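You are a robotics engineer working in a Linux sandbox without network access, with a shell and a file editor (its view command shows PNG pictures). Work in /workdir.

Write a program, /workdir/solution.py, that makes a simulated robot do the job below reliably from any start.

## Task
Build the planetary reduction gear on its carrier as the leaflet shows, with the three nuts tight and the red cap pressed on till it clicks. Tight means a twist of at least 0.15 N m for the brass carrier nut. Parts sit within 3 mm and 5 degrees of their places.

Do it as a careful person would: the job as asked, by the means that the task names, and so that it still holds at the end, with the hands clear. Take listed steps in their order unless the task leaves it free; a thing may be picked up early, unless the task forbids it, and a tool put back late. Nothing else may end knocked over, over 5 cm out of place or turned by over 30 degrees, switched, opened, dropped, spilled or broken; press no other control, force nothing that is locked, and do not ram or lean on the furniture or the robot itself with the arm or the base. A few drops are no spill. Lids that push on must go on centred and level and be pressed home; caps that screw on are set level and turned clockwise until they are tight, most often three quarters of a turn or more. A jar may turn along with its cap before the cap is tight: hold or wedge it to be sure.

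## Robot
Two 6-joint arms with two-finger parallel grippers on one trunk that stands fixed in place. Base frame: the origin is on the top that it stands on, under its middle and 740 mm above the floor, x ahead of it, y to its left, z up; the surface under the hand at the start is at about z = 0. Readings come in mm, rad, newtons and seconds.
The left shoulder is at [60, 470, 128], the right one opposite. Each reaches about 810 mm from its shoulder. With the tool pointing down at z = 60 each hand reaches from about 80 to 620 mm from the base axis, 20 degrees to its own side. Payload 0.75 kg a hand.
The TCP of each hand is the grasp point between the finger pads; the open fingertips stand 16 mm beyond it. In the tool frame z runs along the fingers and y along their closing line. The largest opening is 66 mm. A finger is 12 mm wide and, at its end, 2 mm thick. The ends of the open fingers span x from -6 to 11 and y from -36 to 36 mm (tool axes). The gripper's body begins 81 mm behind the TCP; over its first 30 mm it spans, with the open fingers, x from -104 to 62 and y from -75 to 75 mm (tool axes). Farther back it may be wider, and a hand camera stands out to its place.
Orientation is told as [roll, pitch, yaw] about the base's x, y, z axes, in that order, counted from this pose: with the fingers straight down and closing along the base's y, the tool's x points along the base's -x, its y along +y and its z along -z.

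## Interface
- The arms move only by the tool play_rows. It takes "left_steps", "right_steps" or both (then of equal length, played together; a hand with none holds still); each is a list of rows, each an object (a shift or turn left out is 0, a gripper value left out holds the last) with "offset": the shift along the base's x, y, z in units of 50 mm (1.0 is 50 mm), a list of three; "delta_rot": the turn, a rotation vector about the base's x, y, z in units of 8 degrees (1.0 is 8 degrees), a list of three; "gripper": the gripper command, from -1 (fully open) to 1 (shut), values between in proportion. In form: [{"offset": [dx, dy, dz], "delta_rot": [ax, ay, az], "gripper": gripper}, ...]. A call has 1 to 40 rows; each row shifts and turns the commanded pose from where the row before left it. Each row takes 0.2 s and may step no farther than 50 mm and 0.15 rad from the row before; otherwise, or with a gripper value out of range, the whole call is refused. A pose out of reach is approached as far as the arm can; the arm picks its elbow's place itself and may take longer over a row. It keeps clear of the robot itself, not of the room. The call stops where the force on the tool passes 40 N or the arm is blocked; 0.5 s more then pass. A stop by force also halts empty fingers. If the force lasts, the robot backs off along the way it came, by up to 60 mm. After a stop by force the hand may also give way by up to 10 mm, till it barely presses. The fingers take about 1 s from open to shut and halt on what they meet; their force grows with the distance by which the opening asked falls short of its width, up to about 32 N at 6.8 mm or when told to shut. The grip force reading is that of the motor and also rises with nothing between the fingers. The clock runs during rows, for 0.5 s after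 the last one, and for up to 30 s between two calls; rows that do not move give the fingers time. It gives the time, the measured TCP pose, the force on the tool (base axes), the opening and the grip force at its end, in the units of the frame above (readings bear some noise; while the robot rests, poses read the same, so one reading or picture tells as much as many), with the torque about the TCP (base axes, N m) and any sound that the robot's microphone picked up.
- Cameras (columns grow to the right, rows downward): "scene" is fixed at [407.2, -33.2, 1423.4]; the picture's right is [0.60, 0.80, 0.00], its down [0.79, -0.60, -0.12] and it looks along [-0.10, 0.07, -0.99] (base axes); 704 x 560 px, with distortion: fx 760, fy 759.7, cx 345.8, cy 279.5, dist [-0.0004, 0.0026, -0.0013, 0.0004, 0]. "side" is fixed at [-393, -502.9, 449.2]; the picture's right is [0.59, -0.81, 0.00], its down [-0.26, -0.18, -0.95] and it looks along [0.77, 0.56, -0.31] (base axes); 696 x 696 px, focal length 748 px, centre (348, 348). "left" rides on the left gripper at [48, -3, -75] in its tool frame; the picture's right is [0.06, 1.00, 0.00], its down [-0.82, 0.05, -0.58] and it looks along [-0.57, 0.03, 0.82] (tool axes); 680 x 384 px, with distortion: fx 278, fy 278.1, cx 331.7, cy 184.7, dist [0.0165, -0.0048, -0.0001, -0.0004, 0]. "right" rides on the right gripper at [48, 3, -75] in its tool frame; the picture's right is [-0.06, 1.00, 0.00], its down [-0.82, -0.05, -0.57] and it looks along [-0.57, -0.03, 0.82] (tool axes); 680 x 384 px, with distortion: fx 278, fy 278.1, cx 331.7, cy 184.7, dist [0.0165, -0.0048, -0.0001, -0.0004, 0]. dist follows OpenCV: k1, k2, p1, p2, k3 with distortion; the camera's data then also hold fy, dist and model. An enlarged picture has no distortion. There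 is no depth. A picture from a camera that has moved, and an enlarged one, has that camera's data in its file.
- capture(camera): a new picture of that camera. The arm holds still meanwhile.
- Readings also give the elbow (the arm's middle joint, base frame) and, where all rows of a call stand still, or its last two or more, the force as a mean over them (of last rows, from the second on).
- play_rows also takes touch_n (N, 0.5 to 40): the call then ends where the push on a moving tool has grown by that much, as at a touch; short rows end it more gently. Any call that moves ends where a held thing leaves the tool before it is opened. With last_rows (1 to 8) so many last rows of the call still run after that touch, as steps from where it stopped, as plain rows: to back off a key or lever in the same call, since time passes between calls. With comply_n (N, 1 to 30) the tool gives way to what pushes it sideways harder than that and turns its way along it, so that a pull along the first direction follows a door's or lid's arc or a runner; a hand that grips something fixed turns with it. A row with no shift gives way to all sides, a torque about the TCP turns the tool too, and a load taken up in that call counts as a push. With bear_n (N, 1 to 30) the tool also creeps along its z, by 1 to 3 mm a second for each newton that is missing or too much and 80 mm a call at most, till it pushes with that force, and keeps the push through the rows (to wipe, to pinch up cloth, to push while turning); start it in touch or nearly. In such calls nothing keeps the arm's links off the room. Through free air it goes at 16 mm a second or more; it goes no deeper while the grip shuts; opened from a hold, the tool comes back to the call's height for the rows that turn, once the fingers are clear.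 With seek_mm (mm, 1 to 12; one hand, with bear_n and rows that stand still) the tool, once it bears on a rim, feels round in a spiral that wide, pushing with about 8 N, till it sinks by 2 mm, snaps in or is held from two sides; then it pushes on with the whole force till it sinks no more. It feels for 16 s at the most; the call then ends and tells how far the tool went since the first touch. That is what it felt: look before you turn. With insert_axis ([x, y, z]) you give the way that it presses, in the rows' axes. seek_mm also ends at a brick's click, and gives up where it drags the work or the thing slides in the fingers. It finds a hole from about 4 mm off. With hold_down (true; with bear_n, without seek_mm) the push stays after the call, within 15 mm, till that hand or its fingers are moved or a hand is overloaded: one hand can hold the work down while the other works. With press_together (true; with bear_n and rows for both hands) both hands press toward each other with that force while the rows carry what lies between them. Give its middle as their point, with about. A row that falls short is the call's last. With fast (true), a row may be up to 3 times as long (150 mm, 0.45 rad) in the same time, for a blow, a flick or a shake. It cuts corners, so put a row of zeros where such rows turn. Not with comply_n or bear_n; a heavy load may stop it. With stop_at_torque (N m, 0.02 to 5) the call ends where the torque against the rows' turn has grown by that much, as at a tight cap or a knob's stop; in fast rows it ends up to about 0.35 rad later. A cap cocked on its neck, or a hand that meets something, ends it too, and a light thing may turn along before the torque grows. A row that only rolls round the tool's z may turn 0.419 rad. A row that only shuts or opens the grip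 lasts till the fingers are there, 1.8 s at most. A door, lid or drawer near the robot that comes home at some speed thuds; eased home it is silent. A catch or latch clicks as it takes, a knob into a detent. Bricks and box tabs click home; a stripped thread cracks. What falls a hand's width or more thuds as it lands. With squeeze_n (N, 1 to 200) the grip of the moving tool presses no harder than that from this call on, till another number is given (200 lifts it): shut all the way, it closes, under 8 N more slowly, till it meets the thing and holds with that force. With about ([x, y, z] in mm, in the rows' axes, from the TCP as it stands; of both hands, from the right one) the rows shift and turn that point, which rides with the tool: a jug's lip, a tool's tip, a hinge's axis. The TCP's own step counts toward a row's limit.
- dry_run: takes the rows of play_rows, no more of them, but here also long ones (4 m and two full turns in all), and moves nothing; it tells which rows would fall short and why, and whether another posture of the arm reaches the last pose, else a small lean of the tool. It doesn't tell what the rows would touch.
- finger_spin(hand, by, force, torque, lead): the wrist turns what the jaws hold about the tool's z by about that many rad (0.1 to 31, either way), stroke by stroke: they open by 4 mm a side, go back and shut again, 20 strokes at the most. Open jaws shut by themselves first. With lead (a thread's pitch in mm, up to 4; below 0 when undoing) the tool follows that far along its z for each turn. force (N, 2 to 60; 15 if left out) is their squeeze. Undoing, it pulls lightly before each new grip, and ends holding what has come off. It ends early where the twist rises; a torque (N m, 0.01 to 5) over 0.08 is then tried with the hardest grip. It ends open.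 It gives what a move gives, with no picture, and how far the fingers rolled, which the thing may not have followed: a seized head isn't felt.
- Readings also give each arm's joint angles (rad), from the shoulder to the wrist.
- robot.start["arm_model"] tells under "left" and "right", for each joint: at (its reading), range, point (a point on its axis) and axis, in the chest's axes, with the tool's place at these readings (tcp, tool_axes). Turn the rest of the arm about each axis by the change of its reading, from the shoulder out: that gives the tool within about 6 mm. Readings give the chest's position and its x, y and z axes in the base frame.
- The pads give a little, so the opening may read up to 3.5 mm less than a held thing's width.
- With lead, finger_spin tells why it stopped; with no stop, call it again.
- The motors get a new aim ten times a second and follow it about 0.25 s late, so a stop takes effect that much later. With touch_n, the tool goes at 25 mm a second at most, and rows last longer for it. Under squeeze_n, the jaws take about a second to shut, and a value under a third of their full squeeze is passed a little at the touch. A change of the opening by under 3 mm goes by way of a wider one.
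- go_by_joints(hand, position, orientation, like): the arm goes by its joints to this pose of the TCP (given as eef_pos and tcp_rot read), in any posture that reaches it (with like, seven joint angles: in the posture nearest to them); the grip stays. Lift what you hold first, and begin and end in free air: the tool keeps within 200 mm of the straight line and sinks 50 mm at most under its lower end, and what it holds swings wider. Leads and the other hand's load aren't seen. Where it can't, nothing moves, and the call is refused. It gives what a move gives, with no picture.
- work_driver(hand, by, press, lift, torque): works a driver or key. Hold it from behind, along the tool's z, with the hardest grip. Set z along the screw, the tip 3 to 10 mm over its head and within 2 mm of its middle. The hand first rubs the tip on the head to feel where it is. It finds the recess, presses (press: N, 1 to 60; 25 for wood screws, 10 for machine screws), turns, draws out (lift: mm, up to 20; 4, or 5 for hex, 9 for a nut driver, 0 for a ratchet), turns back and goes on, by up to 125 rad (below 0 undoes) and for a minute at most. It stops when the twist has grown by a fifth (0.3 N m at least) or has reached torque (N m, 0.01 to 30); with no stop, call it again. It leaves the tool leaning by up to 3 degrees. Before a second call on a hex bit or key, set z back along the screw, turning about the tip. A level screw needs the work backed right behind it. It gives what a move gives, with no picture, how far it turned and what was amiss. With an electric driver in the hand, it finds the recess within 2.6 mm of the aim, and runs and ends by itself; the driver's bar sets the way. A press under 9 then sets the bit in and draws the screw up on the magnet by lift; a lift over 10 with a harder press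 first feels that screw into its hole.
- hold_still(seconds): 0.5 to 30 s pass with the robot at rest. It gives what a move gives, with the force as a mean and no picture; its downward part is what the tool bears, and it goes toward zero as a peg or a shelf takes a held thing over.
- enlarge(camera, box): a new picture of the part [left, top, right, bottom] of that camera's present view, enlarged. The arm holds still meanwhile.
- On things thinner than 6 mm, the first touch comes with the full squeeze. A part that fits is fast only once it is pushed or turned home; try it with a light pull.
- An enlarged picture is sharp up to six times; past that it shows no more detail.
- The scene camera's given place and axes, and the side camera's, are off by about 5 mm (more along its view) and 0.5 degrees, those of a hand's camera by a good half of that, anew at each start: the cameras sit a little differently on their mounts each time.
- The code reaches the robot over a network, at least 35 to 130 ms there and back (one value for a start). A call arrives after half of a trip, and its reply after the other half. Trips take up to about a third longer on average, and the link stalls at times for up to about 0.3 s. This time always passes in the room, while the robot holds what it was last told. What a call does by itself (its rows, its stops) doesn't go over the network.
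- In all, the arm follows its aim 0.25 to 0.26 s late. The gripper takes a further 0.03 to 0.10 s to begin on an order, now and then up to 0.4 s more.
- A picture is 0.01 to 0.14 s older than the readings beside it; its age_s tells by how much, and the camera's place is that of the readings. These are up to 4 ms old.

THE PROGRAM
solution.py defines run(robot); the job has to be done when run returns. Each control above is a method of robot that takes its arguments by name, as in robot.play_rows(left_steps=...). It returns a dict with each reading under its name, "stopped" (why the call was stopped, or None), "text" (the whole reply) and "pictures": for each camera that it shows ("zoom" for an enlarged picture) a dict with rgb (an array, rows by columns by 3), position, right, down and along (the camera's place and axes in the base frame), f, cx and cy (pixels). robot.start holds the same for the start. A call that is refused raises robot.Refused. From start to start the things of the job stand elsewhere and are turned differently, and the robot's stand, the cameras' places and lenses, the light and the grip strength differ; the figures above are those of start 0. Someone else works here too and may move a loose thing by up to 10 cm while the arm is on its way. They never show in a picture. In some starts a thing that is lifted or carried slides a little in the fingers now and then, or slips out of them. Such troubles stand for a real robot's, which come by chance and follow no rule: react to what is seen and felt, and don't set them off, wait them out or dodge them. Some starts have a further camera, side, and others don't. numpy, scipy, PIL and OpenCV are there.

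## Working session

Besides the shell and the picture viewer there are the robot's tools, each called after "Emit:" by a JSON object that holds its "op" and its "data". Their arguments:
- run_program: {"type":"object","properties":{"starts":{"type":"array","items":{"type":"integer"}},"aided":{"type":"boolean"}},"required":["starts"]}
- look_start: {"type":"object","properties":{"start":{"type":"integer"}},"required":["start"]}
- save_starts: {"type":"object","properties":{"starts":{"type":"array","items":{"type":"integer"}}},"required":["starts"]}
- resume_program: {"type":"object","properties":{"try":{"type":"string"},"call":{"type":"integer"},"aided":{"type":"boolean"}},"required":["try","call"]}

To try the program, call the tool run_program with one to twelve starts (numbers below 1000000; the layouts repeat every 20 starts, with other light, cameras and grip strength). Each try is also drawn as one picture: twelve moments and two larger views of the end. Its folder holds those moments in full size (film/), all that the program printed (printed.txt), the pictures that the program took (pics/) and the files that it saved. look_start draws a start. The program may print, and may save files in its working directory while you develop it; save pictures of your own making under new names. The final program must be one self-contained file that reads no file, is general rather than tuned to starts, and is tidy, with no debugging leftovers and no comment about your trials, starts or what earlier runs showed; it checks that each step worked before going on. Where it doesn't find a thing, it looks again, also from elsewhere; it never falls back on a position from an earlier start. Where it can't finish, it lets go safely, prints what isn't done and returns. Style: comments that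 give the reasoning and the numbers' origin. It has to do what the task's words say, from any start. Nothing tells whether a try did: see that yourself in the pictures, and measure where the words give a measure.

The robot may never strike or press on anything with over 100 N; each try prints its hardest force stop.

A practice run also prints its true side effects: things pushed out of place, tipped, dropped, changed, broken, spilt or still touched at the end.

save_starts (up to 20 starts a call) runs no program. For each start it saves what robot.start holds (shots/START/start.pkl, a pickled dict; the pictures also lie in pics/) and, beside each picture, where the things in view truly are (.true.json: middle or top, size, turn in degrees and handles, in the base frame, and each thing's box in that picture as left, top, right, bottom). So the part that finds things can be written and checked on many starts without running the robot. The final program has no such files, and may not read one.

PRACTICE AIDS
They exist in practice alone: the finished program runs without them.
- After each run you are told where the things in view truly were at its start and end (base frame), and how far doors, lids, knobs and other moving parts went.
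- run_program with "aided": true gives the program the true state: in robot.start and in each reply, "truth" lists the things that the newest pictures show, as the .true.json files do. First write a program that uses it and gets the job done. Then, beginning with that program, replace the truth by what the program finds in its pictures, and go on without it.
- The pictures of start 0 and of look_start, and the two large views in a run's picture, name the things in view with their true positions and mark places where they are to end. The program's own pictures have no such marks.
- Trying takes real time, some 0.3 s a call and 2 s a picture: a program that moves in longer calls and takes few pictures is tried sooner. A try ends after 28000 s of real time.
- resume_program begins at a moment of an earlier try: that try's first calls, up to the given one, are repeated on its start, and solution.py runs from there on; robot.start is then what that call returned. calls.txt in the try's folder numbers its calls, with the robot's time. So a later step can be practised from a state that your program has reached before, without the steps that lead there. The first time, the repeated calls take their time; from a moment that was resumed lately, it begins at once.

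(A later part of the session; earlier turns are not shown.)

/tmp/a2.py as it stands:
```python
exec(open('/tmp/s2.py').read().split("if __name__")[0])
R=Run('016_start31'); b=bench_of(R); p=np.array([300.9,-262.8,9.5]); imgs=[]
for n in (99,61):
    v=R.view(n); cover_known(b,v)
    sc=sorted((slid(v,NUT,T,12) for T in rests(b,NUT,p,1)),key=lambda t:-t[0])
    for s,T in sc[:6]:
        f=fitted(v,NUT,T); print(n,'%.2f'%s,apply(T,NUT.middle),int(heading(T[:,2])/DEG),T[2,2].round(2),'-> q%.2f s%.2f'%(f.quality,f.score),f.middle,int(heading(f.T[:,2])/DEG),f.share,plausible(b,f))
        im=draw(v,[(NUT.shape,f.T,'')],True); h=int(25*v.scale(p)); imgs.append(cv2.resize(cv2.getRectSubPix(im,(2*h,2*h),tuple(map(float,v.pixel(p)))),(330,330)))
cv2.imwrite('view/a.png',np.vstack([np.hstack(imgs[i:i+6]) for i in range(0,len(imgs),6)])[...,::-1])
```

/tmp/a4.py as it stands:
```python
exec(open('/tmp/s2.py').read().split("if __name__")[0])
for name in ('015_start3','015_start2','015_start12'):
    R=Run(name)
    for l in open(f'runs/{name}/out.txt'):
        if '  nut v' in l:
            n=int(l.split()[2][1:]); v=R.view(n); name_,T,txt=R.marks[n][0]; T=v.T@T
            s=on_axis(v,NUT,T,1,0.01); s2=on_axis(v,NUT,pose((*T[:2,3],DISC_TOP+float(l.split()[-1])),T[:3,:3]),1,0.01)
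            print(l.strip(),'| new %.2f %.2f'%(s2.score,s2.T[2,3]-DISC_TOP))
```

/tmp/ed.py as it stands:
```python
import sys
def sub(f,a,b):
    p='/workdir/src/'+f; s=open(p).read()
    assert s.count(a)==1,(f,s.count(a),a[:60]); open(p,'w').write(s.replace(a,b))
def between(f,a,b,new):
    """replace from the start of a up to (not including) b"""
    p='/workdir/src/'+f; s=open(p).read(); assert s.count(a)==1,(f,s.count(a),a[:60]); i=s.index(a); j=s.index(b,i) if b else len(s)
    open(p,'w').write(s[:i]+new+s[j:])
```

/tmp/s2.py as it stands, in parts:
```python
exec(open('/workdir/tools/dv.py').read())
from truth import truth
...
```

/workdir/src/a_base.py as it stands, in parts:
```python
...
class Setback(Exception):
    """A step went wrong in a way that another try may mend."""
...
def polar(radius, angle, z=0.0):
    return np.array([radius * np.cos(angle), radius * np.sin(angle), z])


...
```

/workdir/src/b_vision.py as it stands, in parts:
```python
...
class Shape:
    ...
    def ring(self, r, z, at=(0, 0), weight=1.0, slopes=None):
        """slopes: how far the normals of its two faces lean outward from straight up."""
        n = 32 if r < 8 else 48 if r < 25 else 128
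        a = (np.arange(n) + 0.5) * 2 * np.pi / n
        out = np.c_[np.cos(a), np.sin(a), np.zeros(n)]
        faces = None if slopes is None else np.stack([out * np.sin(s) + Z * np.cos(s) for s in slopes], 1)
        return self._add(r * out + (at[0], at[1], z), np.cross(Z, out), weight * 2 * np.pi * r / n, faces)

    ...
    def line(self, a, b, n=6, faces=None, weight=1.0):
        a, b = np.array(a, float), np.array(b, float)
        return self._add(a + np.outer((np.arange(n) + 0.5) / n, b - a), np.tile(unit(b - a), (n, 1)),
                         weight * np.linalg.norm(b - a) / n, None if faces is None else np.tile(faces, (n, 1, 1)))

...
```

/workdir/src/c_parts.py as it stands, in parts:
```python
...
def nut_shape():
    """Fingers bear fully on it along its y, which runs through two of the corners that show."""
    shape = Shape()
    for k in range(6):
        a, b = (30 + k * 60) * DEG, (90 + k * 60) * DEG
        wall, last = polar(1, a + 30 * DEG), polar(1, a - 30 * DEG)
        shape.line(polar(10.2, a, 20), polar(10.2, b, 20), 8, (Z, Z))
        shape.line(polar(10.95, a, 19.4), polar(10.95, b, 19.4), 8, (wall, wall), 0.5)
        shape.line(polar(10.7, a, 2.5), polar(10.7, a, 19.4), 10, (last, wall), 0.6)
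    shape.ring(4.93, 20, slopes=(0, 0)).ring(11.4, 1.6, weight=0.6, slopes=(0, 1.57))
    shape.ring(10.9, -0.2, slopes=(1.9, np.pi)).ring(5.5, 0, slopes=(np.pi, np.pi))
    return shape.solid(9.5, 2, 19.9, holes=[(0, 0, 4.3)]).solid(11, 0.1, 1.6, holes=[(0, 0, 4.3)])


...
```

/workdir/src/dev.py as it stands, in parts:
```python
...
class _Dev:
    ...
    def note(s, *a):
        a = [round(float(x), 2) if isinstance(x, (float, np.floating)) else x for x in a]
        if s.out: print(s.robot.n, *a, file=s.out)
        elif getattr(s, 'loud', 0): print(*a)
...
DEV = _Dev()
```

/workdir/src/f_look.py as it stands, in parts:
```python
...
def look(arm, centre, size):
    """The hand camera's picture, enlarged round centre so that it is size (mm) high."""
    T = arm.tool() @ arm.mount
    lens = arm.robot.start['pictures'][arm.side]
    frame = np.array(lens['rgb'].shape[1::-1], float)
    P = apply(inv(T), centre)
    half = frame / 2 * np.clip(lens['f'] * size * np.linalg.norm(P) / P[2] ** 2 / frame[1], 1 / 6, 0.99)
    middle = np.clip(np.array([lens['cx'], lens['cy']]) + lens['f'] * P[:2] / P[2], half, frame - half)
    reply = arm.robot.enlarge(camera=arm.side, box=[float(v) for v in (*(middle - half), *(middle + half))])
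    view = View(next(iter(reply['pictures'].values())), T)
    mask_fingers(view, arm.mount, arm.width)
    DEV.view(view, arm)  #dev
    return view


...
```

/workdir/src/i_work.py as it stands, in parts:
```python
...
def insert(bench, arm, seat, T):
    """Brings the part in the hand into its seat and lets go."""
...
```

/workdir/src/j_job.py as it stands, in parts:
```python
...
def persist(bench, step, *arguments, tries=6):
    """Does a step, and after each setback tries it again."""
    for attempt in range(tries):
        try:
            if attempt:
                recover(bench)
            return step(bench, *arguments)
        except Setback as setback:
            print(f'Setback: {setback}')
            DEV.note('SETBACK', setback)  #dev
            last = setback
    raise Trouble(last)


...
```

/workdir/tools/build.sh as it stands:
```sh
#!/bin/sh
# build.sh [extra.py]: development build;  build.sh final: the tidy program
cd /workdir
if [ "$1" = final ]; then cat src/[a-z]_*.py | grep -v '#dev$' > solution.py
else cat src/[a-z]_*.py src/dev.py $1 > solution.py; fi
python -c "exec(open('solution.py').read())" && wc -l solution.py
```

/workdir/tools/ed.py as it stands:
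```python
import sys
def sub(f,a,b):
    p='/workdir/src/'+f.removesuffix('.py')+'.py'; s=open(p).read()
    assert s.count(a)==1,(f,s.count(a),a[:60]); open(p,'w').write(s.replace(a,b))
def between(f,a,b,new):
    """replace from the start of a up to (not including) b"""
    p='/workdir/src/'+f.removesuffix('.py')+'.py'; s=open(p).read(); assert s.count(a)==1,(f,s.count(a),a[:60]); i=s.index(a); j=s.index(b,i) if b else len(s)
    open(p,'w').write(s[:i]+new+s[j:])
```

```bash
cd /workdir; cat > /tmp/e1.py <<'E'
import sys; sys.path.insert(0,'/workdir/tools')
from ed import *
sub('c_parts','shape.line(polar(10.7, a, 2.5), polar(10.7, a, 19.4)','shape.line(polar(10.85, a, 2.5), polar(10.85, a, 19.4)')
sub('c_parts','shape.ring(10.9, -0.2, slopes=(1.9, np.pi))','shape.ring(10.9, 0, slopes=(2.2, np.pi))')
sub('j_job','''        except Setback as setback:
            print(f'Setback: {setback}')
''','''        except (Setback, ValueError, cv2.error) as setback:  # a fit that breaks down may work on a new picture
            print(f'Setback: {setback}')
            if not isinstance(setback, Setback): import traceback; DEV.note('BUG', traceback.format_exc())  #dev
''')
sub('f_look','''    reply = arm.robot.enlarge(camera=arm.side, box=[float(v) for v in (*(middle - half), *(middle + half))])
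''','''    try:
        reply = arm.robot.enlarge(camera=arm.side, box=[float(v) for v in (*(middle - half), *(middle + half))])
    except arm.robot.Refused as refusal:
        raise Setback(f'a picture was refused: {refusal}') from refusal
''')
E
python /tmp/e1.py; python /tmp/a4.py | head -8;  python /tmp/a2.py | head -3; tools/build.sh
```

```text
562   nut v562 0.75 [20.39 35.02 28.92] 28.8 | new 0.75 29.00
568   nut v568 0.63 [20.32 34.94 28.54] 28.5 | new 0.62 28.58
635   nut v635 0.64 [-40.57  -0.    29.16] 28.81 | new 0.64 29.25
641   nut v641 0.71 [-40.5   -0.42  28.6 ] 28.5 | new 0.71 28.69
721   nut v721 0.73 [ 20.25 -35.35  28.74] 28.78 | new 0.72 28.79
727   nut v727 0.66 [ 20.38 -35.49  28.62] 28.5 | new 0.66 28.70
505   nut v505 0.71 [20.31 34.68 28.61] 28.78 | new 0.71 28.66
512   nut v512 0.56 [20.58 34.85 28.56] 28.5 | new 0.56 28.58
99 0.87 [ 299.21 -263.79   10.4 ] -105 -0.09 -> q0.57 s0.63 [ 299.49 -263.89   10.08] -108 1.0 True
99 0.68 [ 299.18 -264.33   10.4 ] -120 -0.09 -> q0.56 s0.64 [ 299.49 -263.91   10.06] -108 1.0 True
99 0.62 [ 299.18 -264.33   10.4 ] 75 -0.09 -> q0.53 s0.56 [ 299.77 -263.92    9.05] 69 1.0 True
2386 solution.py
```

Emit:
{"op": "run_program", "data": {"starts": [59,51,47,56,84,45,54,41]}}

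```text
start 59: the program ran to its end; ended at 1488 s after 766 calls; force stops 0; side effects: none; picture: runs/017_start59/film.png
truly, at the start (base frame, mm): planet pin middle [547.0, -162.0, 18.0], turned -149.0 degrees; brass planet washer middle [345.0, -55.0, 23.0], turned -90.0 degrees; needle roller cage middle [181.0, 197.0, 8.0], turned -18.0 degrees; planet gear middle [193.0, 107.0, 8.0], turned 28.0 degrees; planet pin middle [411.0, -280.0, 30.0], turned 148.0 degrees; brass planet washer middle [345.0, -113.0, 23.0], turned -90.0 degrees; needle roller cage middle [189.0, 3.0, 8.0], turned -166.0 degrees; planet gear middle [388.0, 408.0, 20.0], turned -133.0 degrees; planet pin middle [206.0, -35.0, 6.0], turned 103.0 degrees; brass planet washer middle [345.0, -171.0, 23.0], turned -90.0 degrees; needle roller cage middle [401.0, 119.0, 20.0], turned -33.0 degrees; planet gear middle [308.0, 392.0, 20.0], turned -99.0 degrees; copper thrust ring middle [470.0, 35.0, 23.0], turned -90.0 degrees; sun gear middle [470.0, 125.0, 29.0], turned -90.0 degrees; annulus gear middle [447.0, 280.0, 22.0], turned -90.0 degrees; carrier cover middle [453.0, -85.0, 30.0], turned -90.0 degrees
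truly, at the end (base frame, mm): planet pin middle [290.0, 115.0, 50.0], turned -176.0 degrees; brass planet washer middle [351.0, 79.0, 44.0], turned 171.0 degrees; needle roller cage middle [290.0, 45.0, 53.0], turned -109.0 degrees; planet gear middle [290.0, 114.0, 53.0], turned -45.0 degrees; planet pin middle [351.0, 79.0, 50.0], turned 74.0 degrees; brass planet washer middle [290.0, 115.0, 44.0], turned -84.0 degrees; needle roller cage middle [351.0, 80.0, 53.0], turned -40.0 degrees; planet gear middle [350.0, 79.0, 53.0], turned -91.0 degrees; planet pin middle [290.0, 45.0, 50.0], turned -153.0 degrees; brass planet washer middle [290.0, 45.0, 44.0], turned 21.0 degrees; needle roller cage middle [290.0, 115.0, 53.0], turned -126.0 degrees; planet gear middle [290.0, 44.0, 53.0], turned -179.0 degrees; copper thrust ring middle [311.0, 80.0, 44.0], turned -8.0 degrees; sun gear middle [310.0, 79.0, 62.0], turned -170.0 degrees; annulus gear middle [311.0, 79.0, 52.0], turned 25.0 degrees; carrier cover middle [310.0, 79.0, 71.0], turned 29.0 degrees
Setback: the cap lies otherwise than it seemed
The gear is built: the three nuts are tight and the cap has clicked.
calls 766 clock 1488.1 wall 3165

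start 51: the program ran to its end; ended at 1608 s after 785 calls; force stops 0; side effects: none; picture: runs/017_start51/film.png
truly, at the start (base frame, mm): planet pin middle [453.0, -221.0, 30.0], turned -118.0 degrees; brass planet washer middle [345.0, -5.0, 23.0], turned -90.0 degrees; needle roller cage middle [263.0, 353.0, 20.0], turned -139.0 degrees; planet gear middle [199.0, 237.0, 8.0], turned 22.0 degrees; planet pin middle [190.0, 66.0, 6.0], turned 89.0 degrees; brass planet washer middle [345.0, -63.0, 23.0], turned -90.0 degrees; needle roller cage middle [211.0, 316.0, 9.0], turned 90.0 degrees; planet gear middle [342.0, 474.0, 20.0], turned -107.0 degrees; planet pin middle [268.0, -225.0, 30.0], turned 105.0 degrees; brass planet washer middle [345.0, -121.0, 23.0], turned -90.0 degrees; needle roller cage middle [435.0, 457.0, 20.0], turned -131.0 degrees; planet gear middle [261.0, 498.0, 20.0], turned 97.0 degrees; copper thrust ring middle [470.0, 85.0, 23.0], turned -90.0 degrees; sun gear middle [279.0, 255.0, 29.0], turned 125.0 degrees; annulus gear middle [447.0, 330.0, 22.0], turned -90.0 degrees; carrier cover middle [453.0, -35.0, 30.0], turned -90.0 degrees
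truly, at the end (base frame, mm): planet pin middle [290.0, 164.0, 50.0], turned -23.0 degrees; brass planet washer middle [351.0, 129.0, 44.0], turned -168.0 degrees; needle roller cage middle [290.0, 165.0, 53.0], turned -100.0 degrees; planet gear middle [291.0, 166.0, 53.0], turned -55.0 degrees; planet pin middle [289.0, 95.0, 50.0], turned -92.0 degrees; brass planet washer middle [290.0, 164.0, 44.0], turned -93.0 degrees; needle roller cage middle [289.0, 95.0, 53.0], turned -43.0 degrees; planet gear middle [351.0, 129.0, 53.0], turned -32.0 degrees; planet pin middle [351.0, 129.0, 50.0], turned -2.0 degrees; brass planet washer middle [289.0, 95.0, 44.0], turned 39.0 degrees; needle roller cage middle [351.0, 129.0, 53.0], turned -23.0 degrees; planet gear middle [289.0, 96.0, 53.0], turned -103.0 degrees; copper thrust ring middle [310.0, 130.0, 44.0], turned -172.0 degrees; sun gear middle [311.0, 130.0, 62.0], turned 14.0 degrees; annulus gear middle [310.0, 131.0, 52.0], turned -112.0 degrees; carrier cover middle [309.0, 129.0, 71.0], turned 150.0 degrees
Setback: the nut lies otherwise than it seemed
The gear is built: the three nuts are tight and the cap has clicked.
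calls 785 clock 1608.4 wall 3433

start 47: the program ran to its end; ended at 1254 s after 659 calls; force stops 0; side effects: none; picture: runs/017_start47/film.png
truly, at the start (base frame, mm): planet pin middle [202.0, -316.0, 18.0], turned 27.0 degrees; brass planet washer middle [295.0, -55.0, 23.0], turned -90.0 degrees; needle roller cage middle [212.0, 428.0, 20.0], turned 155.0 degrees; planet gear middle [264.0, 258.0, 20.0], turned 94.0 degrees; planet pin middle [155.0, 73.0, 18.0], turned -88.0 degrees; brass planet washer middle [295.0, -113.0, 23.0], turned -90.0 degrees; needle roller cage middle [358.0, 142.0, 20.0], turned 6.0 degrees; planet gear middle [190.0, 276.0, 20.0], turned 25.0 degrees; planet pin middle [199.0, -133.0, 30.0], turned 37.0 degrees; brass planet washer middle [295.0, -171.0, 23.0], turned -90.0 degrees; needle roller cage middle [334.0, 422.0, 20.0], turned 67.0 degrees; planet gear middle [168.0, 197.0, 17.0], turned -26.0 degrees; copper thrust ring middle [420.0, 35.0, 23.0], turned -90.0 degrees; sun gear middle [435.0, 170.0, 29.0], turned -177.0 degrees; annulus gear middle [397.0, 280.0, 22.0], turned -90.0 degrees; carrier cover middle [403.0, -85.0, 30.0], turned -90.0 degrees
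truly, at the end (base frame, mm): planet pin middle [240.0, 45.0, 50.0], turned -177.0 degrees; brass planet washer middle [300.0, 80.0, 44.0], turned -169.0 degrees; needle roller cage middle [240.0, 45.0, 53.0], turned 53.0 degrees; planet gear middle [300.0, 79.0, 53.0], turned 147.0 degrees; planet pin middle [301.0, 80.0, 50.0], turned -47.0 degrees; brass planet washer middle [240.0, 115.0, 44.0], turned -82.0 degrees; needle roller cage middle [301.0, 80.0, 53.0], turned 18.0 degrees; planet gear middle [240.0, 46.0, 53.0], turned -32.0 degrees; planet pin middle [240.0, 115.0, 50.0], turned 102.0 degrees; brass planet washer middle [239.0, 45.0, 44.0], turned 7.0 degrees; needle roller cage middle [240.0, 115.0, 53.0], turned 59.0 degrees; planet gear middle [241.0, 114.0, 53.0], turned 126.0 degrees; copper thrust ring middle [261.0, 80.0, 44.0], turned -144.0 degrees; sun gear middle [260.0, 80.0, 62.0], turned 87.0 degrees; annulus gear middle [260.0, 80.0, 52.0], turned -138.0 degrees; carrier cover middle [260.0, 81.0, 71.0], turned 30.0 degrees
Setback: the nut lies otherwise than it seemed
The gear is built: the three nuts are tight and the cap has clicked.
calls 659 clock 1253.5 wall 2890

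start 56: the program ran to its end; ended at 1502 s after 851 calls; force stops 0; side effects: none; picture: runs/017_start56/film.png
truly, at the start (base frame, mm): planet pin middle [359.0, 212.0, 30.0], turned 11.0 degrees; brass planet washer middle [295.0, -55.0, 23.0], turned -90.0 degrees; needle roller cage middle [160.0, 363.0, 8.0], turned 58.0 degrees; planet gear middle [207.0, 425.0, 20.0], turned -6.0 degrees; planet pin middle [200.0, -74.0, 30.0], turned 14.0 degrees; brass planet washer middle [295.0, -113.0, 23.0], turned -90.0 degrees; needle roller cage middle [308.0, 222.0, 20.0], turned 21.0 degrees; planet gear middle [153.0, 117.0, 8.0], turned 136.0 degrees; planet pin middle [252.0, -20.0, 30.0], turned 1.0 degrees; brass planet washer middle [295.0, -171.0, 23.0], turned -90.0 degrees; needle roller cage middle [412.0, 174.0, 20.0], turned -90.0 degrees; planet gear middle [167.0, 225.0, 17.0], turned -100.0 degrees; copper thrust ring middle [420.0, 35.0, 23.0], turned -90.0 degrees; sun gear middle [390.0, 93.0, 29.0], turned -4.0 degrees; annulus gear middle [424.0, 375.0, 22.0], turned -84.0 degrees; carrier cover middle [403.0, -85.0, 30.0], turned -90.0 degrees
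truly, at the end (base frame, mm): planet pin middle [300.0, 80.0, 50.0], turned 77.0 degrees; brass planet washer middle [301.0, 79.0, 44.0], turned 99.0 degrees; needle roller cage middle [240.0, 44.0, 53.0], turned -72.0 degrees; planet gear middle [239.0, 45.0, 53.0], turned -128.0 degrees; planet pin middle [240.0, 45.0, 50.0], turned 91.0 degrees; brass planet washer middle [240.0, 115.0, 44.0], turned -83.0 degrees; needle roller cage middle [240.0, 114.0, 53.0], turned -72.0 degrees; planet gear middle [300.0, 79.0, 53.0], turned -40.0 degrees; planet pin middle [240.0, 115.0, 50.0], turned -98.0 degrees; brass planet washer middle [240.0, 45.0, 44.0], turned 22.0 degrees; needle roller cage middle [301.0, 79.0, 53.0], turned 45.0 degrees; planet gear middle [240.0, 114.0, 53.0], turned 28.0 degrees; copper thrust ring middle [260.0, 80.0, 44.0], turned -157.0 degrees; sun gear middle [260.0, 80.0, 62.0], turned 93.0 degrees; annulus gear middle [261.0, 79.0, 52.0], turned -43.0 degrees; carrier cover middle [259.0, 80.0, 71.0], turned 150.0 degrees
Setback: the fingers did not close on the planet
Setback: the planet is no longer where it was
Setback: the hand did not get to its place
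The gear is built: the three nuts are tight and the cap has clicked.
calls 851 clock 1502.4 wall 3340

start 84: the program ran to its end; ended at 1425 s after 723 calls; force stops 0; side effects: none; picture: runs/017_start84/film.png
truly, at the start (base frame, mm): planet pin middle [362.0, -235.0, 30.0], turned -45.0 degrees; brass planet washer middle [295.0, -55.0, 23.0], turned -90.0 degrees; needle roller cage middle [288.0, 310.0, 20.0], turned 89.0 degrees; planet gear middle [157.0, 215.0, 14.0], turned -123.0 degrees; planet pin middle [355.0, -270.0, 30.0], turned 84.0 degrees; brass planet washer middle [295.0, -113.0, 23.0], turned -90.0 degrees; needle roller cage middle [328.0, 388.0, 20.0], turned 63.0 degrees; planet gear middle [163.0, 310.0, 15.0], turned 110.0 degrees; planet pin middle [512.0, -171.0, 18.0], turned 167.0 degrees; brass planet washer middle [295.0, -171.0, 23.0], turned -90.0 degrees; needle roller cage middle [403.0, 345.0, 20.0], turned 33.0 degrees; planet gear middle [239.0, 198.0, 20.0], turned -20.0 degrees; copper thrust ring middle [420.0, 35.0, 23.0], turned -90.0 degrees; sun gear middle [420.0, 125.0, 29.0], turned -90.0 degrees; annulus gear middle [401.0, 236.0, 22.0], turned 96.0 degrees; carrier cover middle [403.0, -85.0, 30.0], turned -90.0 degrees
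truly, at the end (base frame, mm): planet pin middle [300.0, 80.0, 50.0], turned 104.0 degrees; brass planet washer middle [300.0, 80.0, 44.0], turned 133.0 degrees; needle roller cage middle [300.0, 80.0, 53.0], turned -142.0 degrees; planet gear middle [240.0, 115.0, 53.0], turned -4.0 degrees; planet pin middle [240.0, 115.0, 50.0], turned -161.0 degrees; brass planet washer middle [239.0, 116.0, 44.0], turned -85.0 degrees; needle roller cage middle [240.0, 115.0, 53.0], turned 28.0 degrees; planet gear middle [240.0, 46.0, 53.0], turned 20.0 degrees; planet pin middle [240.0, 45.0, 50.0], turned 131.0 degrees; brass planet washer middle [240.0, 45.0, 44.0], turned 37.0 degrees; needle roller cage middle [239.0, 45.0, 53.0], turned 15.0 degrees; planet gear middle [300.0, 79.0, 53.0], turned 64.0 degrees; copper thrust ring middle [260.0, 80.0, 44.0], turned -33.0 degrees; sun gear middle [260.0, 80.0, 62.0], turned 118.0 degrees; annulus gear middle [260.0, 81.0, 52.0], turned 92.0 degrees; carrier cover middle [259.0, 80.0, 71.0], turned 150.0 degrees
Setback: the cage is no longer where it was
Setback: the nut lies otherwise than it seemed
The gear is built: the three nuts are tight and the cap has clicked.
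calls 723 clock 1424.5 wall 3185

start 45: the program ran to its end; ended at 1246 s after 663 calls; force stops 0; side effects: none; picture: runs/017_start45/film.png
truly, at the start (base frame, mm): planet pin middle [259.0, 21.0, 30.0], turned -143.0 degrees; brass planet washer middle [295.0, -5.0, 23.0], turned -90.0 degrees; needle roller cage middle [215.0, 482.0, 20.0], turned -1.0 degrees; planet gear middle [143.0, 202.0, 8.0], turned -145.0 degrees; planet pin middle [168.0, 48.0, 18.0], turned 60.0 degrees; brass planet washer middle [295.0, -63.0, 23.0], turned -90.0 degrees; needle roller cage middle [192.0, 447.0, 20.0], turned 7.0 degrees; planet gear middle [271.0, 369.0, 20.0], turned -155.0 degrees; planet pin middle [164.0, -197.0, 18.0], turned -113.0 degrees; brass planet washer middle [295.0, -121.0, 23.0], turned -90.0 degrees; needle roller cage middle [235.0, 284.0, 20.0], turned 134.0 degrees; planet gear middle [420.0, 171.0, 20.0], turned 16.0 degrees; copper thrust ring middle [420.0, 85.0, 23.0], turned -90.0 degrees; sun gear middle [324.0, 445.0, 29.0], turned 151.0 degrees; annulus gear middle [397.0, 330.0, 22.0], turned -90.0 degrees; carrier cover middle [403.0, -35.0, 30.0], turned -90.0 degrees
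truly, at the end (base frame, mm): planet pin middle [240.0, 165.0, 50.0], turned 64.0 degrees; brass planet washer middle [301.0, 130.0, 44.0], turned 103.0 degrees; needle roller cage middle [240.0, 164.0, 53.0], turned -64.0 degrees; planet gear middle [241.0, 164.0, 53.0], turned -23.0 degrees; planet pin middle [301.0, 130.0, 50.0], turned 57.0 degrees; brass planet washer middle [241.0, 165.0, 44.0], turned -82.0 degrees; needle roller cage middle [241.0, 94.0, 53.0], turned -103.0 degrees; planet gear middle [241.0, 95.0, 53.0], turned 116.0 degrees; planet pin middle [240.0, 94.0, 50.0], turned -9.0 degrees; brass planet washer middle [240.0, 94.0, 44.0], turned 87.0 degrees; needle roller cage middle [300.0, 129.0, 53.0], turned 168.0 degrees; planet gear middle [300.0, 129.0, 53.0], turned -45.0 degrees; copper thrust ring middle [260.0, 130.0, 44.0], turned 16.0 degrees; sun gear middle [260.0, 129.0, 62.0], turned 171.0 degrees; annulus gear middle [262.0, 128.0, 52.0], turned 101.0 degrees; carrier cover middle [260.0, 130.0, 71.0], turned 151.0 degrees
The gear is built: the three nuts are tight and the cap has clicked.
calls 663 clock 1245.6 wall 2826

start 54: the program ran to its end; ended at 1551 s after 786 calls; force stops 0; side effects: none; picture: runs/017_start54/film.png
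truly, at the start (base frame, mm): planet pin middle [191.0, 305.0, 18.0], turned -78.0 degrees; brass planet washer middle [345.0, -5.0, 23.0], turned -90.0 degrees; needle roller cage middle [417.0, 458.0, 20.0], turned 21.0 degrees; planet gear middle [312.0, 274.0, 20.0], turned -117.0 degrees; planet pin middle [208.0, 134.0, 6.0], turned -132.0 degrees; brass planet washer middle [345.0, -63.0, 23.0], turned -90.0 degrees; needle roller cage middle [251.0, 492.0, 20.0], turned 179.0 degrees; planet gear middle [346.0, 447.0, 20.0], turned -93.0 degrees; planet pin middle [547.0, -131.0, 18.0], turned -83.0 degrees; brass planet washer middle [345.0, -121.0, 23.0], turned -90.0 degrees; needle roller cage middle [210.0, 79.0, 8.0], turned 85.0 degrees; planet gear middle [204.0, 438.0, 8.0], turned 175.0 degrees; copper thrust ring middle [470.0, 85.0, 23.0], turned -90.0 degrees; sun gear middle [498.0, 188.0, 29.0], turned -173.0 degrees; annulus gear middle [447.0, 330.0, 22.0], turned -90.0 degrees; carrier cover middle [453.0, -35.0, 30.0], turned -90.0 degrees
truly, at the end (base frame, mm): planet pin middle [350.0, 130.0, 50.0], turned -7.0 degrees; brass planet washer middle [351.0, 130.0, 44.0], turned 119.0 degrees; needle roller cage middle [351.0, 130.0, 53.0], turned 140.0 degrees; planet gear middle [351.0, 130.0, 53.0], turned -78.0 degrees; planet pin middle [290.0, 94.0, 50.0], turned 78.0 degrees; brass planet washer middle [290.0, 165.0, 44.0], turned -83.0 degrees; needle roller cage middle [290.0, 165.0, 53.0], turned 122.0 degrees; planet gear middle [290.0, 164.0, 53.0], turned 78.0 degrees; planet pin middle [290.0, 165.0, 50.0], turned -130.0 degrees; brass planet washer middle [290.0, 95.0, 44.0], turned 26.0 degrees; needle roller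 cage middle [290.0, 94.0, 53.0], turned 116.0 degrees; planet gear middle [290.0, 95.0, 53.0], turned 54.0 degrees; copper thrust ring middle [311.0, 130.0, 44.0], turned -168.0 degrees; sun gear middle [310.0, 130.0, 62.0], turned -90.0 degrees; annulus gear middle [310.0, 131.0, 52.0], turned 132.0 degrees; carrier cover middle [310.0, 130.0, 71.0], turned 150.0 degrees
Setback: the pin has turned in the fingers
Setback: the pin has turned in the fingers
The gear is built: the three nuts are tight and the cap has clicked.
calls 786 clock 1551.2 wall 3432

start 41: the program ran to its end; ended at 1603 s after 828 calls; force stops 0; side effects: none; picture: runs/017_start41/film.png
truly, at the start (base frame, mm): planet pin middle [235.0, 258.0, 30.0], turned 61.0 degrees; brass planet washer middle [345.0, -55.0, 23.0], turned -90.0 degrees; needle roller cage middle [463.0, 189.0, 20.0], turned 92.0 degrees; planet gear middle [281.0, 183.0, 20.0], turned 91.0 degrees; planet pin middle [479.0, -315.0, 6.0], turned 179.0 degrees; brass planet washer middle [345.0, -113.0, 23.0], turned -90.0 degrees; needle roller cage middle [185.0, 264.0, 8.0], turned -35.0 degrees; planet gear middle [260.0, 308.0, 20.0], turned -179.0 degrees; planet pin middle [287.0, -214.0, 30.0], turned -80.0 degrees; brass planet washer middle [345.0, -171.0, 23.0], turned -90.0 degrees; needle roller cage middle [345.0, 218.0, 20.0], turned -146.0 degrees; planet gear middle [199.0, 160.0, 8.0], turned -141.0 degrees; copper thrust ring middle [470.0, 35.0, 23.0], turned -90.0 degrees; sun gear middle [470.0, 125.0, 29.0], turned -90.0 degrees; annulus gear middle [395.0, 393.0, 22.0], turned -121.0 degrees; carrier cover middle [453.0, -85.0, 30.0], turned -90.0 degrees
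truly, at the end (base frame, mm): planet pin middle [350.0, 80.0, 50.0], turned 151.0 degrees; brass planet washer middle [350.0, 80.0, 44.0], turned 173.0 degrees; needle roller cage middle [350.0, 81.0, 53.0], turned -25.0 degrees; planet gear middle [350.0, 81.0, 53.0], turned 175.0 degrees; planet pin middle [290.0, 45.0, 50.0], turned 87.0 degrees; brass planet washer middle [289.0, 114.0, 44.0], turned -86.0 degrees; needle roller cage middle [289.0, 45.0, 53.0], turned 160.0 degrees; planet gear middle [288.0, 46.0, 53.0], turned 116.0 degrees; planet pin middle [290.0, 115.0, 50.0], turned 35.0 degrees; brass planet washer middle [289.0, 45.0, 44.0], turned -165.0 degrees; needle roller cage middle [290.0, 114.0, 53.0], turned 154.0 degrees; planet gear middle [290.0, 113.0, 53.0], turned -31.0 degrees; copper thrust ring middle [310.0, 80.0, 44.0], turned -165.0 degrees; sun gear middle [310.0, 79.0, 62.0], turned 126.0 degrees; annulus gear middle [310.0, 81.0, 52.0], turned 120.0 degrees; carrier cover middle [311.0, 79.0, 71.0], turned -90.0 degrees
Setback: the pin lies otherwise than it seemed
Setback: something is under the annulus
Setback: stopped in row 1 (left hand): the held thing left the tool; the commanded pose is now the measured one
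The gear is built: the three nuts are tight and the cap has clicked.
calls 828 clock 1602.9 wall 3501
```

```bash
cd /workdir; grep -H "confirm.*annulus\|home.*" runs/017_start45/out.txt | tail -4; grep -H "confirm.*annulus" runs/017_*/out.txt; grep -H "confirm.*cover" runs/017_*/out.txt;  grep -H "confirm.*cap" runs/017_*/out.txt; grep -H "==== end" runs/017_*/out.txt
```

```text
runs/017_start45/out.txt:377   home True [ 0.58 -0.36 -0.19 -0.03 -0.03 -0.15]
runs/017_start45/out.txt:403   home True [-1.02  1.68  2.3  -0.53  1.09  0.86]
runs/017_start45/out.txt:407 confirm v407 annulus 0.86 0.42 1 [-0.89  2.   -0.33  0.13 -0.1   0.87]
runs/017_start45/out.txt:426   home True [ 0.62 -0.58 -0.04  0.15 -0.43  0.28]
runs/017_start41/out.txt:506 confirm v506 annulus 0.85 0.4 1 [-1.38 -0.63  0.06 -0.04  0.16  0.13]
runs/017_start45/out.txt:407 confirm v407 annulus 0.86 0.42 1 [-0.89  2.   -0.33  0.13 -0.1   0.87]
runs/017_start47/out.txt:390 confirm v390 annulus 0.79 0.42 1 [-0.13 -0.2  -0.31 -0.25  0.24 -0.11]
runs/017_start51/out.txt:467 confirm v467 annulus 0.86 0.42 1 [-0.31  1.39 -0.44  0.22  0.03  0.11]
runs/017_start54/out.txt:500 confirm v500 annulus 0.67 0.41 1 [-0.14 -0.78 -0.17  0.13  0.08  0.24]
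runs/017_start56/out.txt:553 confirm v553 annulus 0.84 0.46 1 [-0.52 -1.22 -0.46 -0.23  0.09  0.52]
runs/017_start59/out.txt:437 confirm v437 annulus 0.79 0.41 1 [-1.01 -0.19 -0.52 -0.02  0.14  0.95]
runs/017_start84/out.txt:418 confirm v418 annulus 0.84 0.37 1 [ 0.03  0.74 -0.68  0.12  0.22 -0.41]
runs/017_start41/out.txt:547 confirm v547 cover 0.76 0.76 1 [ 0.38 -0.59  0.12  0.2   0.36  0.21]
runs/017_start45/out.txt:430 confirm v430 cover 0.62 0.76 1 [ 0.27 -0.61  0.2  -0.85 -0.44  0.49]
runs/017_start47/out.txt:413 confirm v413 cover 0.64 0.79 1 [ 1.13  0.17  0.23  0.33 -0.2  -0.36]
runs/017_start51/out.txt:505 confirm v505 cover 0.62 0.73 1 [ 1.06 -0.1   0.39 -0.03  0.24 -0.03]
runs/017_start54/out.txt:524 confirm v524 cover 0.51 0.76 8 [ 0.16  0.04  0.3  -0.38 -0.34 -0.17]
runs/017_start56/out.txt:581 confirm v581 cover 0.62 0.8 1 [ 0.38 -0.94  0.17 -0.14 -0.22  0.27]
runs/017_start59/out.txt:483 confirm v483 cover 0.56 0.61 1 [-0.58 -0.02  0.11 -0.38 -0.03 -0.53]
runs/017_start84/out.txt:447 confirm v447 cover 0.53 0.77 8 [ 0.58 -0.94  0.11 -0.   -0.51  0.25]
runs/017_start41/out.txt:819 confirm v819 cap 0.64 1.0 1 [-0.04 -0.22 -0.52  0.21 -3.86  0.05]
runs/017_start45/out.txt:662 confirm v662 cap 0.75 1.0 1 [-0.46 -0.09 -0.02 -0.67  0.88  0.  ]
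runs/017_start47/out.txt:650 confirm v650 cap 0.89 1.0 1 [-0.15 -0.05 -0.31  0.54  0.53 -0.  ]
runs/017_start51/out.txt:777 confirm v777 cap 0.82 1.0 1 [ 0.03 -0.06 -0.34 -0.38  0.99  0.  ]
runs/017_start54/out.txt:785 confirm v785 cap 0.7 1.0 1 [-0.85 -0.34 -0.06 -0.22  2.53  0.01]
runs/017_start56/out.txt:841 confirm v841 cap 0.87 1.0 1 [ 1.15  0.39  0.22  1.47 -3.44  0.  ]
runs/017_start59/out.txt:757 confirm v757 cap 0.79 1.0 1 [-0.25  0.23 -0.35  0.07  0.93 -0.  ]
runs/017_start84/out.txt:712 confirm v712 cap 0.89 1.0 1 [ 0.63  0.3   0.47  2.18 -2.33 -0.01]
runs/017_start41/out.txt:828 ==== end clock 1602.9 wall 3501 cpu 239
runs/017_start45/out.txt:663 ==== end clock 1245.6 wall 2826 cpu 155
runs/017_start47/out.txt:659 ==== end clock 1253.5 wall 2890 cpu 239
runs/017_start51/out.txt:785 ==== end clock 1608.4 wall 3433 cpu 291
runs/017_start54/out.txt:786 ==== end clock 1551.2 wall 3432 cpu 273
runs/017_start56/out.txt:851 ==== end clock 1502.4 wall 3340 cpu 288
runs/017_start59/out.txt:766 ==== end clock 1488.1 wall 3165 cpu 209
runs/017_start84/out.txt:723 ==== end clock 1424.5 wall 3185 cpu 216
```

```bash
cd /workdir; python - <<'E'
import cv2,glob,numpy as np
ims=[]
for d in sorted(glob.glob('runs/017_*')):
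    im=cv2.imread(d+'/film.png'); ims.append(im[600:,:640][40:360,100:540])
cv2.imwrite('view/a.png',np.vstack([np.hstack(ims[:4]),np.hstack(ims[4:])]))
E
for s in 59 51 47 84 41; do echo == $s; grep -B6 -A3 "lies otherwise" runs/017_start$s/out.txt | cut -c1-200; done
```

```text
== 59
698   nut v698 0.65 [ 21.15 -35.06  28.39] 28.5
700 STOPPED stopped in row 3 (left hand): the torque grew by the amount asked; the commanded pose is now the measured one
700   stroke 28.5 0.04 True [-0.02, 0.11, -0.44] 18.1 [ 1.45 -3.56 28.08]
703 ==== step 19 cap clock 1330.6 wall 2895 cpu 173
703 plan cap 5.57 [ 252.02 -328.33    5.48] right
706 identify v706 cap [ 251.2 -328.2    3.7] t179 q0.69 s0.73 w5.8 | cap [ 251.2 -328.5    5.4] t0 q0.70 s0.78 w5.1
706 SETBACK the cap lies otherwise than it seemed
708 plan cap 14.23 [ 251.17 -328.2     3.67] right
710 identify v710 cap [ 250.2 -327.6    5.8] t179 q0.71 s0.73 w5.9 | cap [ 250.3 -327.6    6.4] t0 q0.73 s0.80 w5.2
710 grasp right cap 1.25 37 tilt 36.27 slant -144.0 [0.31 0.45 1.98 0.37 1.28 0.4 ]
== 51
640   nut v640 0.67 [-40.2    0.22  28.66] 28.5
642 STOPPED stopped in row 3 (left hand): the torque grew by the amount asked; the commanded pose is now the measured one
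642   stroke 28.5 0.2 True [-0.14, -0.04, -0.28] 18.2 [ 0.64 -2.82 28.46]
645 ==== step 18 nut clock 1301.2 wall 2877 cpu 270
645 plan nut 10.91 [ 300.51 -263.66    9.08] right
648 identify v648 nut [ 300.3 -262.6    9.7] t96 q0.55 s0.59 w3.6 | nut [ 300.  -263.6   11.2] t0 q0.14 s0.20 w-1.3
648 SETBACK the nut lies otherwise than it seemed
651 plan nut 12.66 [ 300.32 -262.56    9.71] right
653 identify v653 nut [ 300.7 -262.3    8.1] t96 q0.70 s0.73 w5.5 | nut [ 300.9 -263.4   10. ] t90 q0.33 s0.38 w0.8
653 grasp right nut 0.4 34 tilt 6.02 slant 90.0 [ 0.66  0.25  2.05  0.14  0.75 -0.67]
== 47
549   shut 20.6 [-0.21 -1.48 -1.51]
552   hold v552 nut 0.58 0.49 0.53 [  0.88  -0.02  -0.19   0.37  -0.83 -25.05]
554 set down right [341.03  -8.87  23.2 ] [-0. -1.  0.] 0 [-0.32 -0.54  0.24]
557 plan nut 9.78 [340.7  -19.41  23.2 ] right
560 identify v560 nut [340.4 -22.   22.4] t95 q0.55 s0.61 w3.6 | nut [339.3 -24.5  23.4] t98 q0.17 s0.27 w-0.8
560 identify v560 nut [340.4 -22.   22.4] t95 q0.55 s0.61 w3.6 | pin [337.4  -6.7  17.8] t90 q0.21 s0.28 w-0.4
560 SETBACK the nut lies otherwise than it seemed
562 plan nut 10.13 [340.42 -21.97  22.39] right
564 identify v564 nut [340.5 -22.   22.4] t96 q0.54 s0.60 w3.6 | nut [339.8 -18.9  21.4] t91 q0.20 s0.31 w-0.5
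564 identify v564 nut [340.5 -22.   22.4] t96 q0.54 s0.60 w3.6 | pin [338.   -5.9  17.1] t90 q0.21 s0.28 w-0.4
== 84
606   settle [-0.52  0.28 -0.33]
607   shut 20.9 [-0.16  0.14 -0.31]
610   hold v610 nut 0.66 0.42 0.53 [ -0.1   -0.27   0.26  -0.79   2.21 -34.33]
612 set down right [126.74  92.78  11.2 ] [-0.86  0.5   0.  ] 0 [-0.54  1.06  1.57]
615 plan nut 9.17 [117.57  98.89  11.2 ] left
619 identify v619 nut [117.8 100.2   9.4] t96 q0.64 s0.68 w4.7 | nut [116.2 100.1  11.2] t92 q0.30 s0.37 w0.4
619 SETBACK the nut lies otherwise than it seemed
621 plan nut 9.54 [117.79 100.24   9.37] left
623 identify v623 nut [117.9 100.3  10.2] t97 q0.57 s0.62 w3.5 | nut [120.5  98.6   9.3] t91 q0.16 s0.26 w-0.9
623 grasp left nut 1.26 34 tilt 52.79 slant 45.0 [-1.85  0.48  2.13  1.34  0.92 -2.52]
== 41
144   stage -1.2 0 [-0.02  0.21  1.18]
148   carrier v148 0.75 0.45 [-0.09 -0.03  0.64 -0.17 -0.09  0.04]
148 confirm v148 pin 0.71 0.77 1 [-0.27 -0.12  0.11 -0.3   0.17 -0.  ]
148 ==== step 2 pin clock 268.2 wall 821 cpu 131
148 plan pin 9.08 [ 480.46 -308.83    5.43] right
151 identify v151 pin [ 481.2 -309.4    3.1] t94 q0.66 s0.70 w4.4 | pin [ 479.9 -312.8   17.1] t0 q0.14 s0.26 w-1.2
151 SETBACK the pin lies otherwise than it seemed
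154 plan pin 11.21 [ 481.22 -309.4     3.06] right
156 identify v156 pin [ 480.3 -309.7    2.4] t93 q0.51 s0.63 w2.9 | pin [ 478.3 -308.3    6.4] t89 q0.16 s0.22 w-1.0
156 identify v156 pin [ 480.3 -309.7    2.4] t93 q0.51 s0.63 w2.9 | cage [ 474.7 -301.8    9.2] t88 q0.18 s0.35 w-0.9
```

View /workdir/view/a.png

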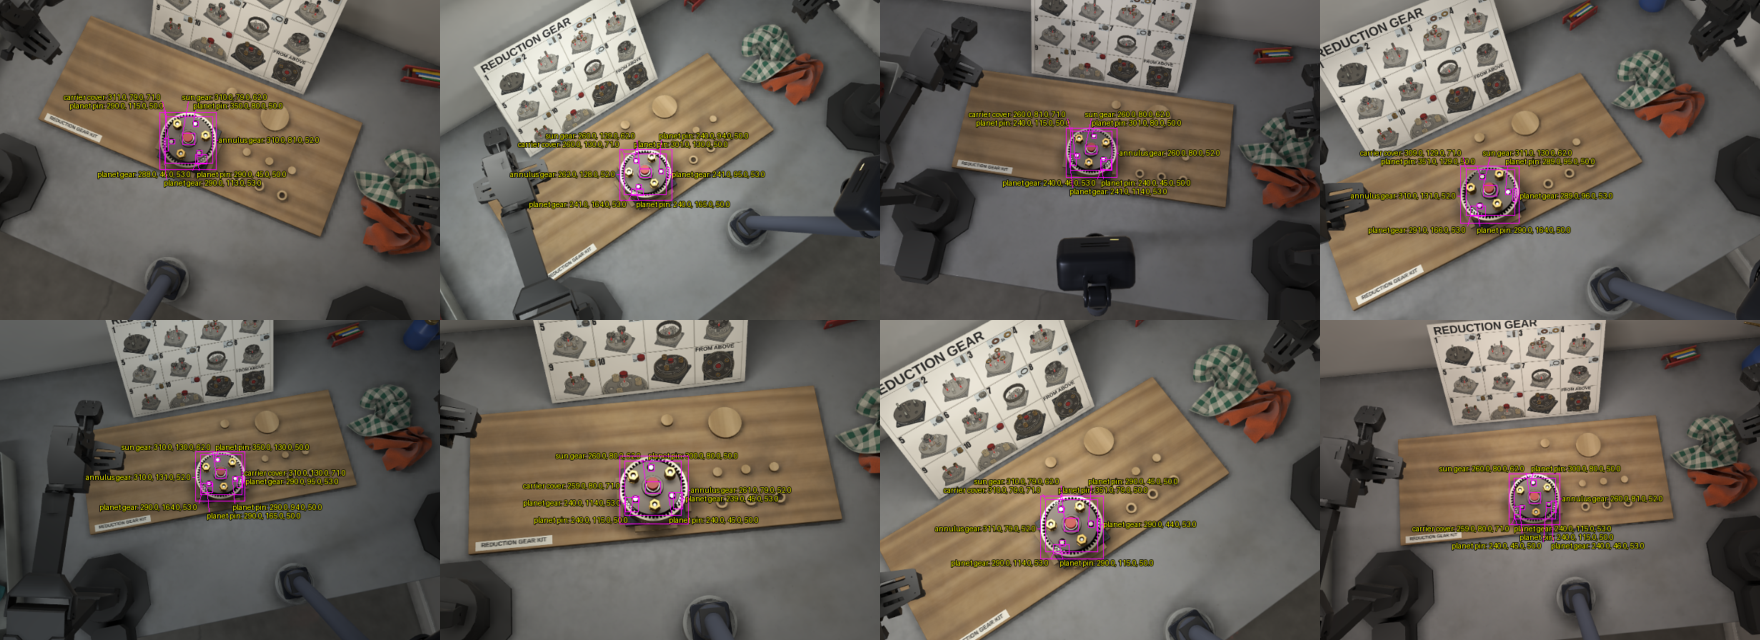

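```bash
cd /workdir; sed -n '/^706 identify/,$p' runs/017_start59/out.txt | grep -v settle | cut -c1-170; echo; sed -n '/step 14 annulus/,/step 15/p' runs/017_start45/out.txt | cut -c1-150 | tail -22
```

```text
706 identify v706 cap [ 251.2 -328.2    3.7] t179 q0.69 s0.73 w5.8 | cap [ 251.2 -328.5    5.4] t0 q0.70 s0.78 w5.1
706 SETBACK the cap lies otherwise than it seemed
708 plan cap 14.23 [ 251.17 -328.2     3.67] right
710 identify v710 cap [ 250.2 -327.6    5.8] t179 q0.71 s0.73 w5.9 | cap [ 250.3 -327.6    6.4] t0 q0.73 s0.80 w5.2
710 grasp right cap 1.25 37 tilt 36.27 slant -144.0 [0.31 0.45 1.98 0.37 1.28 0.4 ]
714   shut 21.8 [-0.59  0.74 -0.58]
717   hold v717 cap 0.62 0.49 0.55 [ 0.03  0.23 -0.49 -1.61 -3.07 -0.02]
719 set down right [153.78 -65.5   11.4 ] [-0.5   0.87  0.  ] 0 [ 0.59 -0.35 -0.2 ]
722 plan cap 9.59 [151.23 -60.38  11.4 ] left
725 identify v725 cap [152.1 -61.5   8.2] t89 q0.73 s0.77 w5.6 | cap [153.2 -63.9   4.2] t0 q0.20 s0.26 w-0.6
725 grasp left cap 3.09 37 tilt 44.67 slant 45.0 [-1.54  0.66  1.68  1.35  0.32 -1.63]
731   shut 21.5 [-0.04  1.06 -1.79]
735   hold v735 cap 0.66 0.5 0.5 [ 1.93 -0.42 -6.05  0.72 -7.93  0.13]
737 set down left [330.64 219.96  12.  ] [-0.  0.  1.] 0 [-0.32 -0.64 -1.  ]
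740 plan cap 2.83 [330.32 219.32  18.3 ] left
742 identify v742 cap [331.3 220.9  18.6] t0 q0.75 s0.80 w5.6 | cap [331.3 220.8  18.3] t179 q0.51 s0.53 w3.5
742 grasp left cap 0.45 37 tilt 0.29 slant 0.0 [-0.76  0.43  1.77  0.03  0.93  0.34]
746   shut 21.8 [-1.01  1.3  -1.71]
748 insert left cap tilt 0.58 [-1.03  0.6   1.19  0.04  1.34  1.54] [ 0.39  0.59 -0.58]
749   hold v749 cap 0.84 0.69 0.76 [ 0.16 -0.27 -0.63 -0.25 -0.04  0.02]
750   carrier v750 0.76 0.05 [ 0.06  0.05  0.31  0.01 -0.   -0.01]
752   stage 4.5 0 [-0.43  0.18  0.12]
753   stage -1.2 0 [-0.09 -0.23  0.42]
757   carrier v757 0.2 0.11 [-0.11 -0.06  0.08  0.   -0.   -0.01]
757 confirm v757 cap 0.79 1.0 1 [-0.25  0.23 -0.35  0.07  0.93 -0.  ]
762   press 8 [-0.3   0.29  0.36] [2.8, -6.3, 8.1] 
763 SOUND heard: snap
763   press 14 [ 0.1  -0.2  -0.53] [-1.9, 4.4, 18.4] snap
766 ==== end clock 1488.1 wall 3165 cpu 209

392 insert left annulus tilt 9.29 [-1.07  0.17  1.88 -0.19  0.95 -2.26] [-2.04 -1.99  1.25]
393   hold v393 annulus 0.7 0.52 0.59 [-1.08 -0.34 -0.17  1.09  1.61  1.2 ]
394   carrier v394 0.69 0.34 [-0.08 -0.05  0.36 -0.    0.03 -0.07]
394   gear sun 0.82 0.76 [-0.21 -0.24  0.25 -0.12  0.15  0.01]
394   gear planet 0.67 0.49 [ 0.1  -0.27  0.02  0.08  0.06 -0.12]
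394   gear planet 0.0 0.0 [  0.    -0.    -0.    -0.     0.   -11.19]
394   gear planet 0.9 0.51 [ 0.18 -0.14  0.1   0.09  0.05  0.08]
395   settle [-0.32  0.4   0.93]
396   stage 15.5 0 [ 0.43 -1.65  3.07]
398   stage 15.5 2 [-0.13 -0.83 -0.16]
399   stage 7.15 0 [-0.78 -0.16  0.68]
400   stage -1.2 0 [ 0.28 -1.61  3.6 ]
402   stage -1.2 2 [ 0.84 -2.34  2.78]
403   hold v403 annulus 0.74 0.63 0.67 [-0.52 -1.23 -0.15 -1.54  0.8   0.91]
403   home True [-1.02  1.68  2.3  -0.53  1.09  0.86]
407   carrier v407 0.61 0.48 [-0.14 -0.19  0.49 -0.    0.    0.02]
407   gear sun 0.75 0.8 [ 0.24  0.03  0.09 -0.04  0.14  0.48]
407   gear planet 0.77 0.78 [-0.41 -0.78  0.05  0.22 -0.11  0.77]
407   gear planet 0.34 0.05 [-0.23 -0.11 -0.    0.01 -0.01 -1.83]
407   gear planet 0.81 0.56 [-1.05  1.63  0.07 -0.09 -0.02  2.85]
407 confirm v407 annulus 0.86 0.42 1 [-0.89  2.   -0.33  0.13 -0.1   0.87]
407 ==== step 15 cover clock 706.4 wall 1650 cpu 135
```

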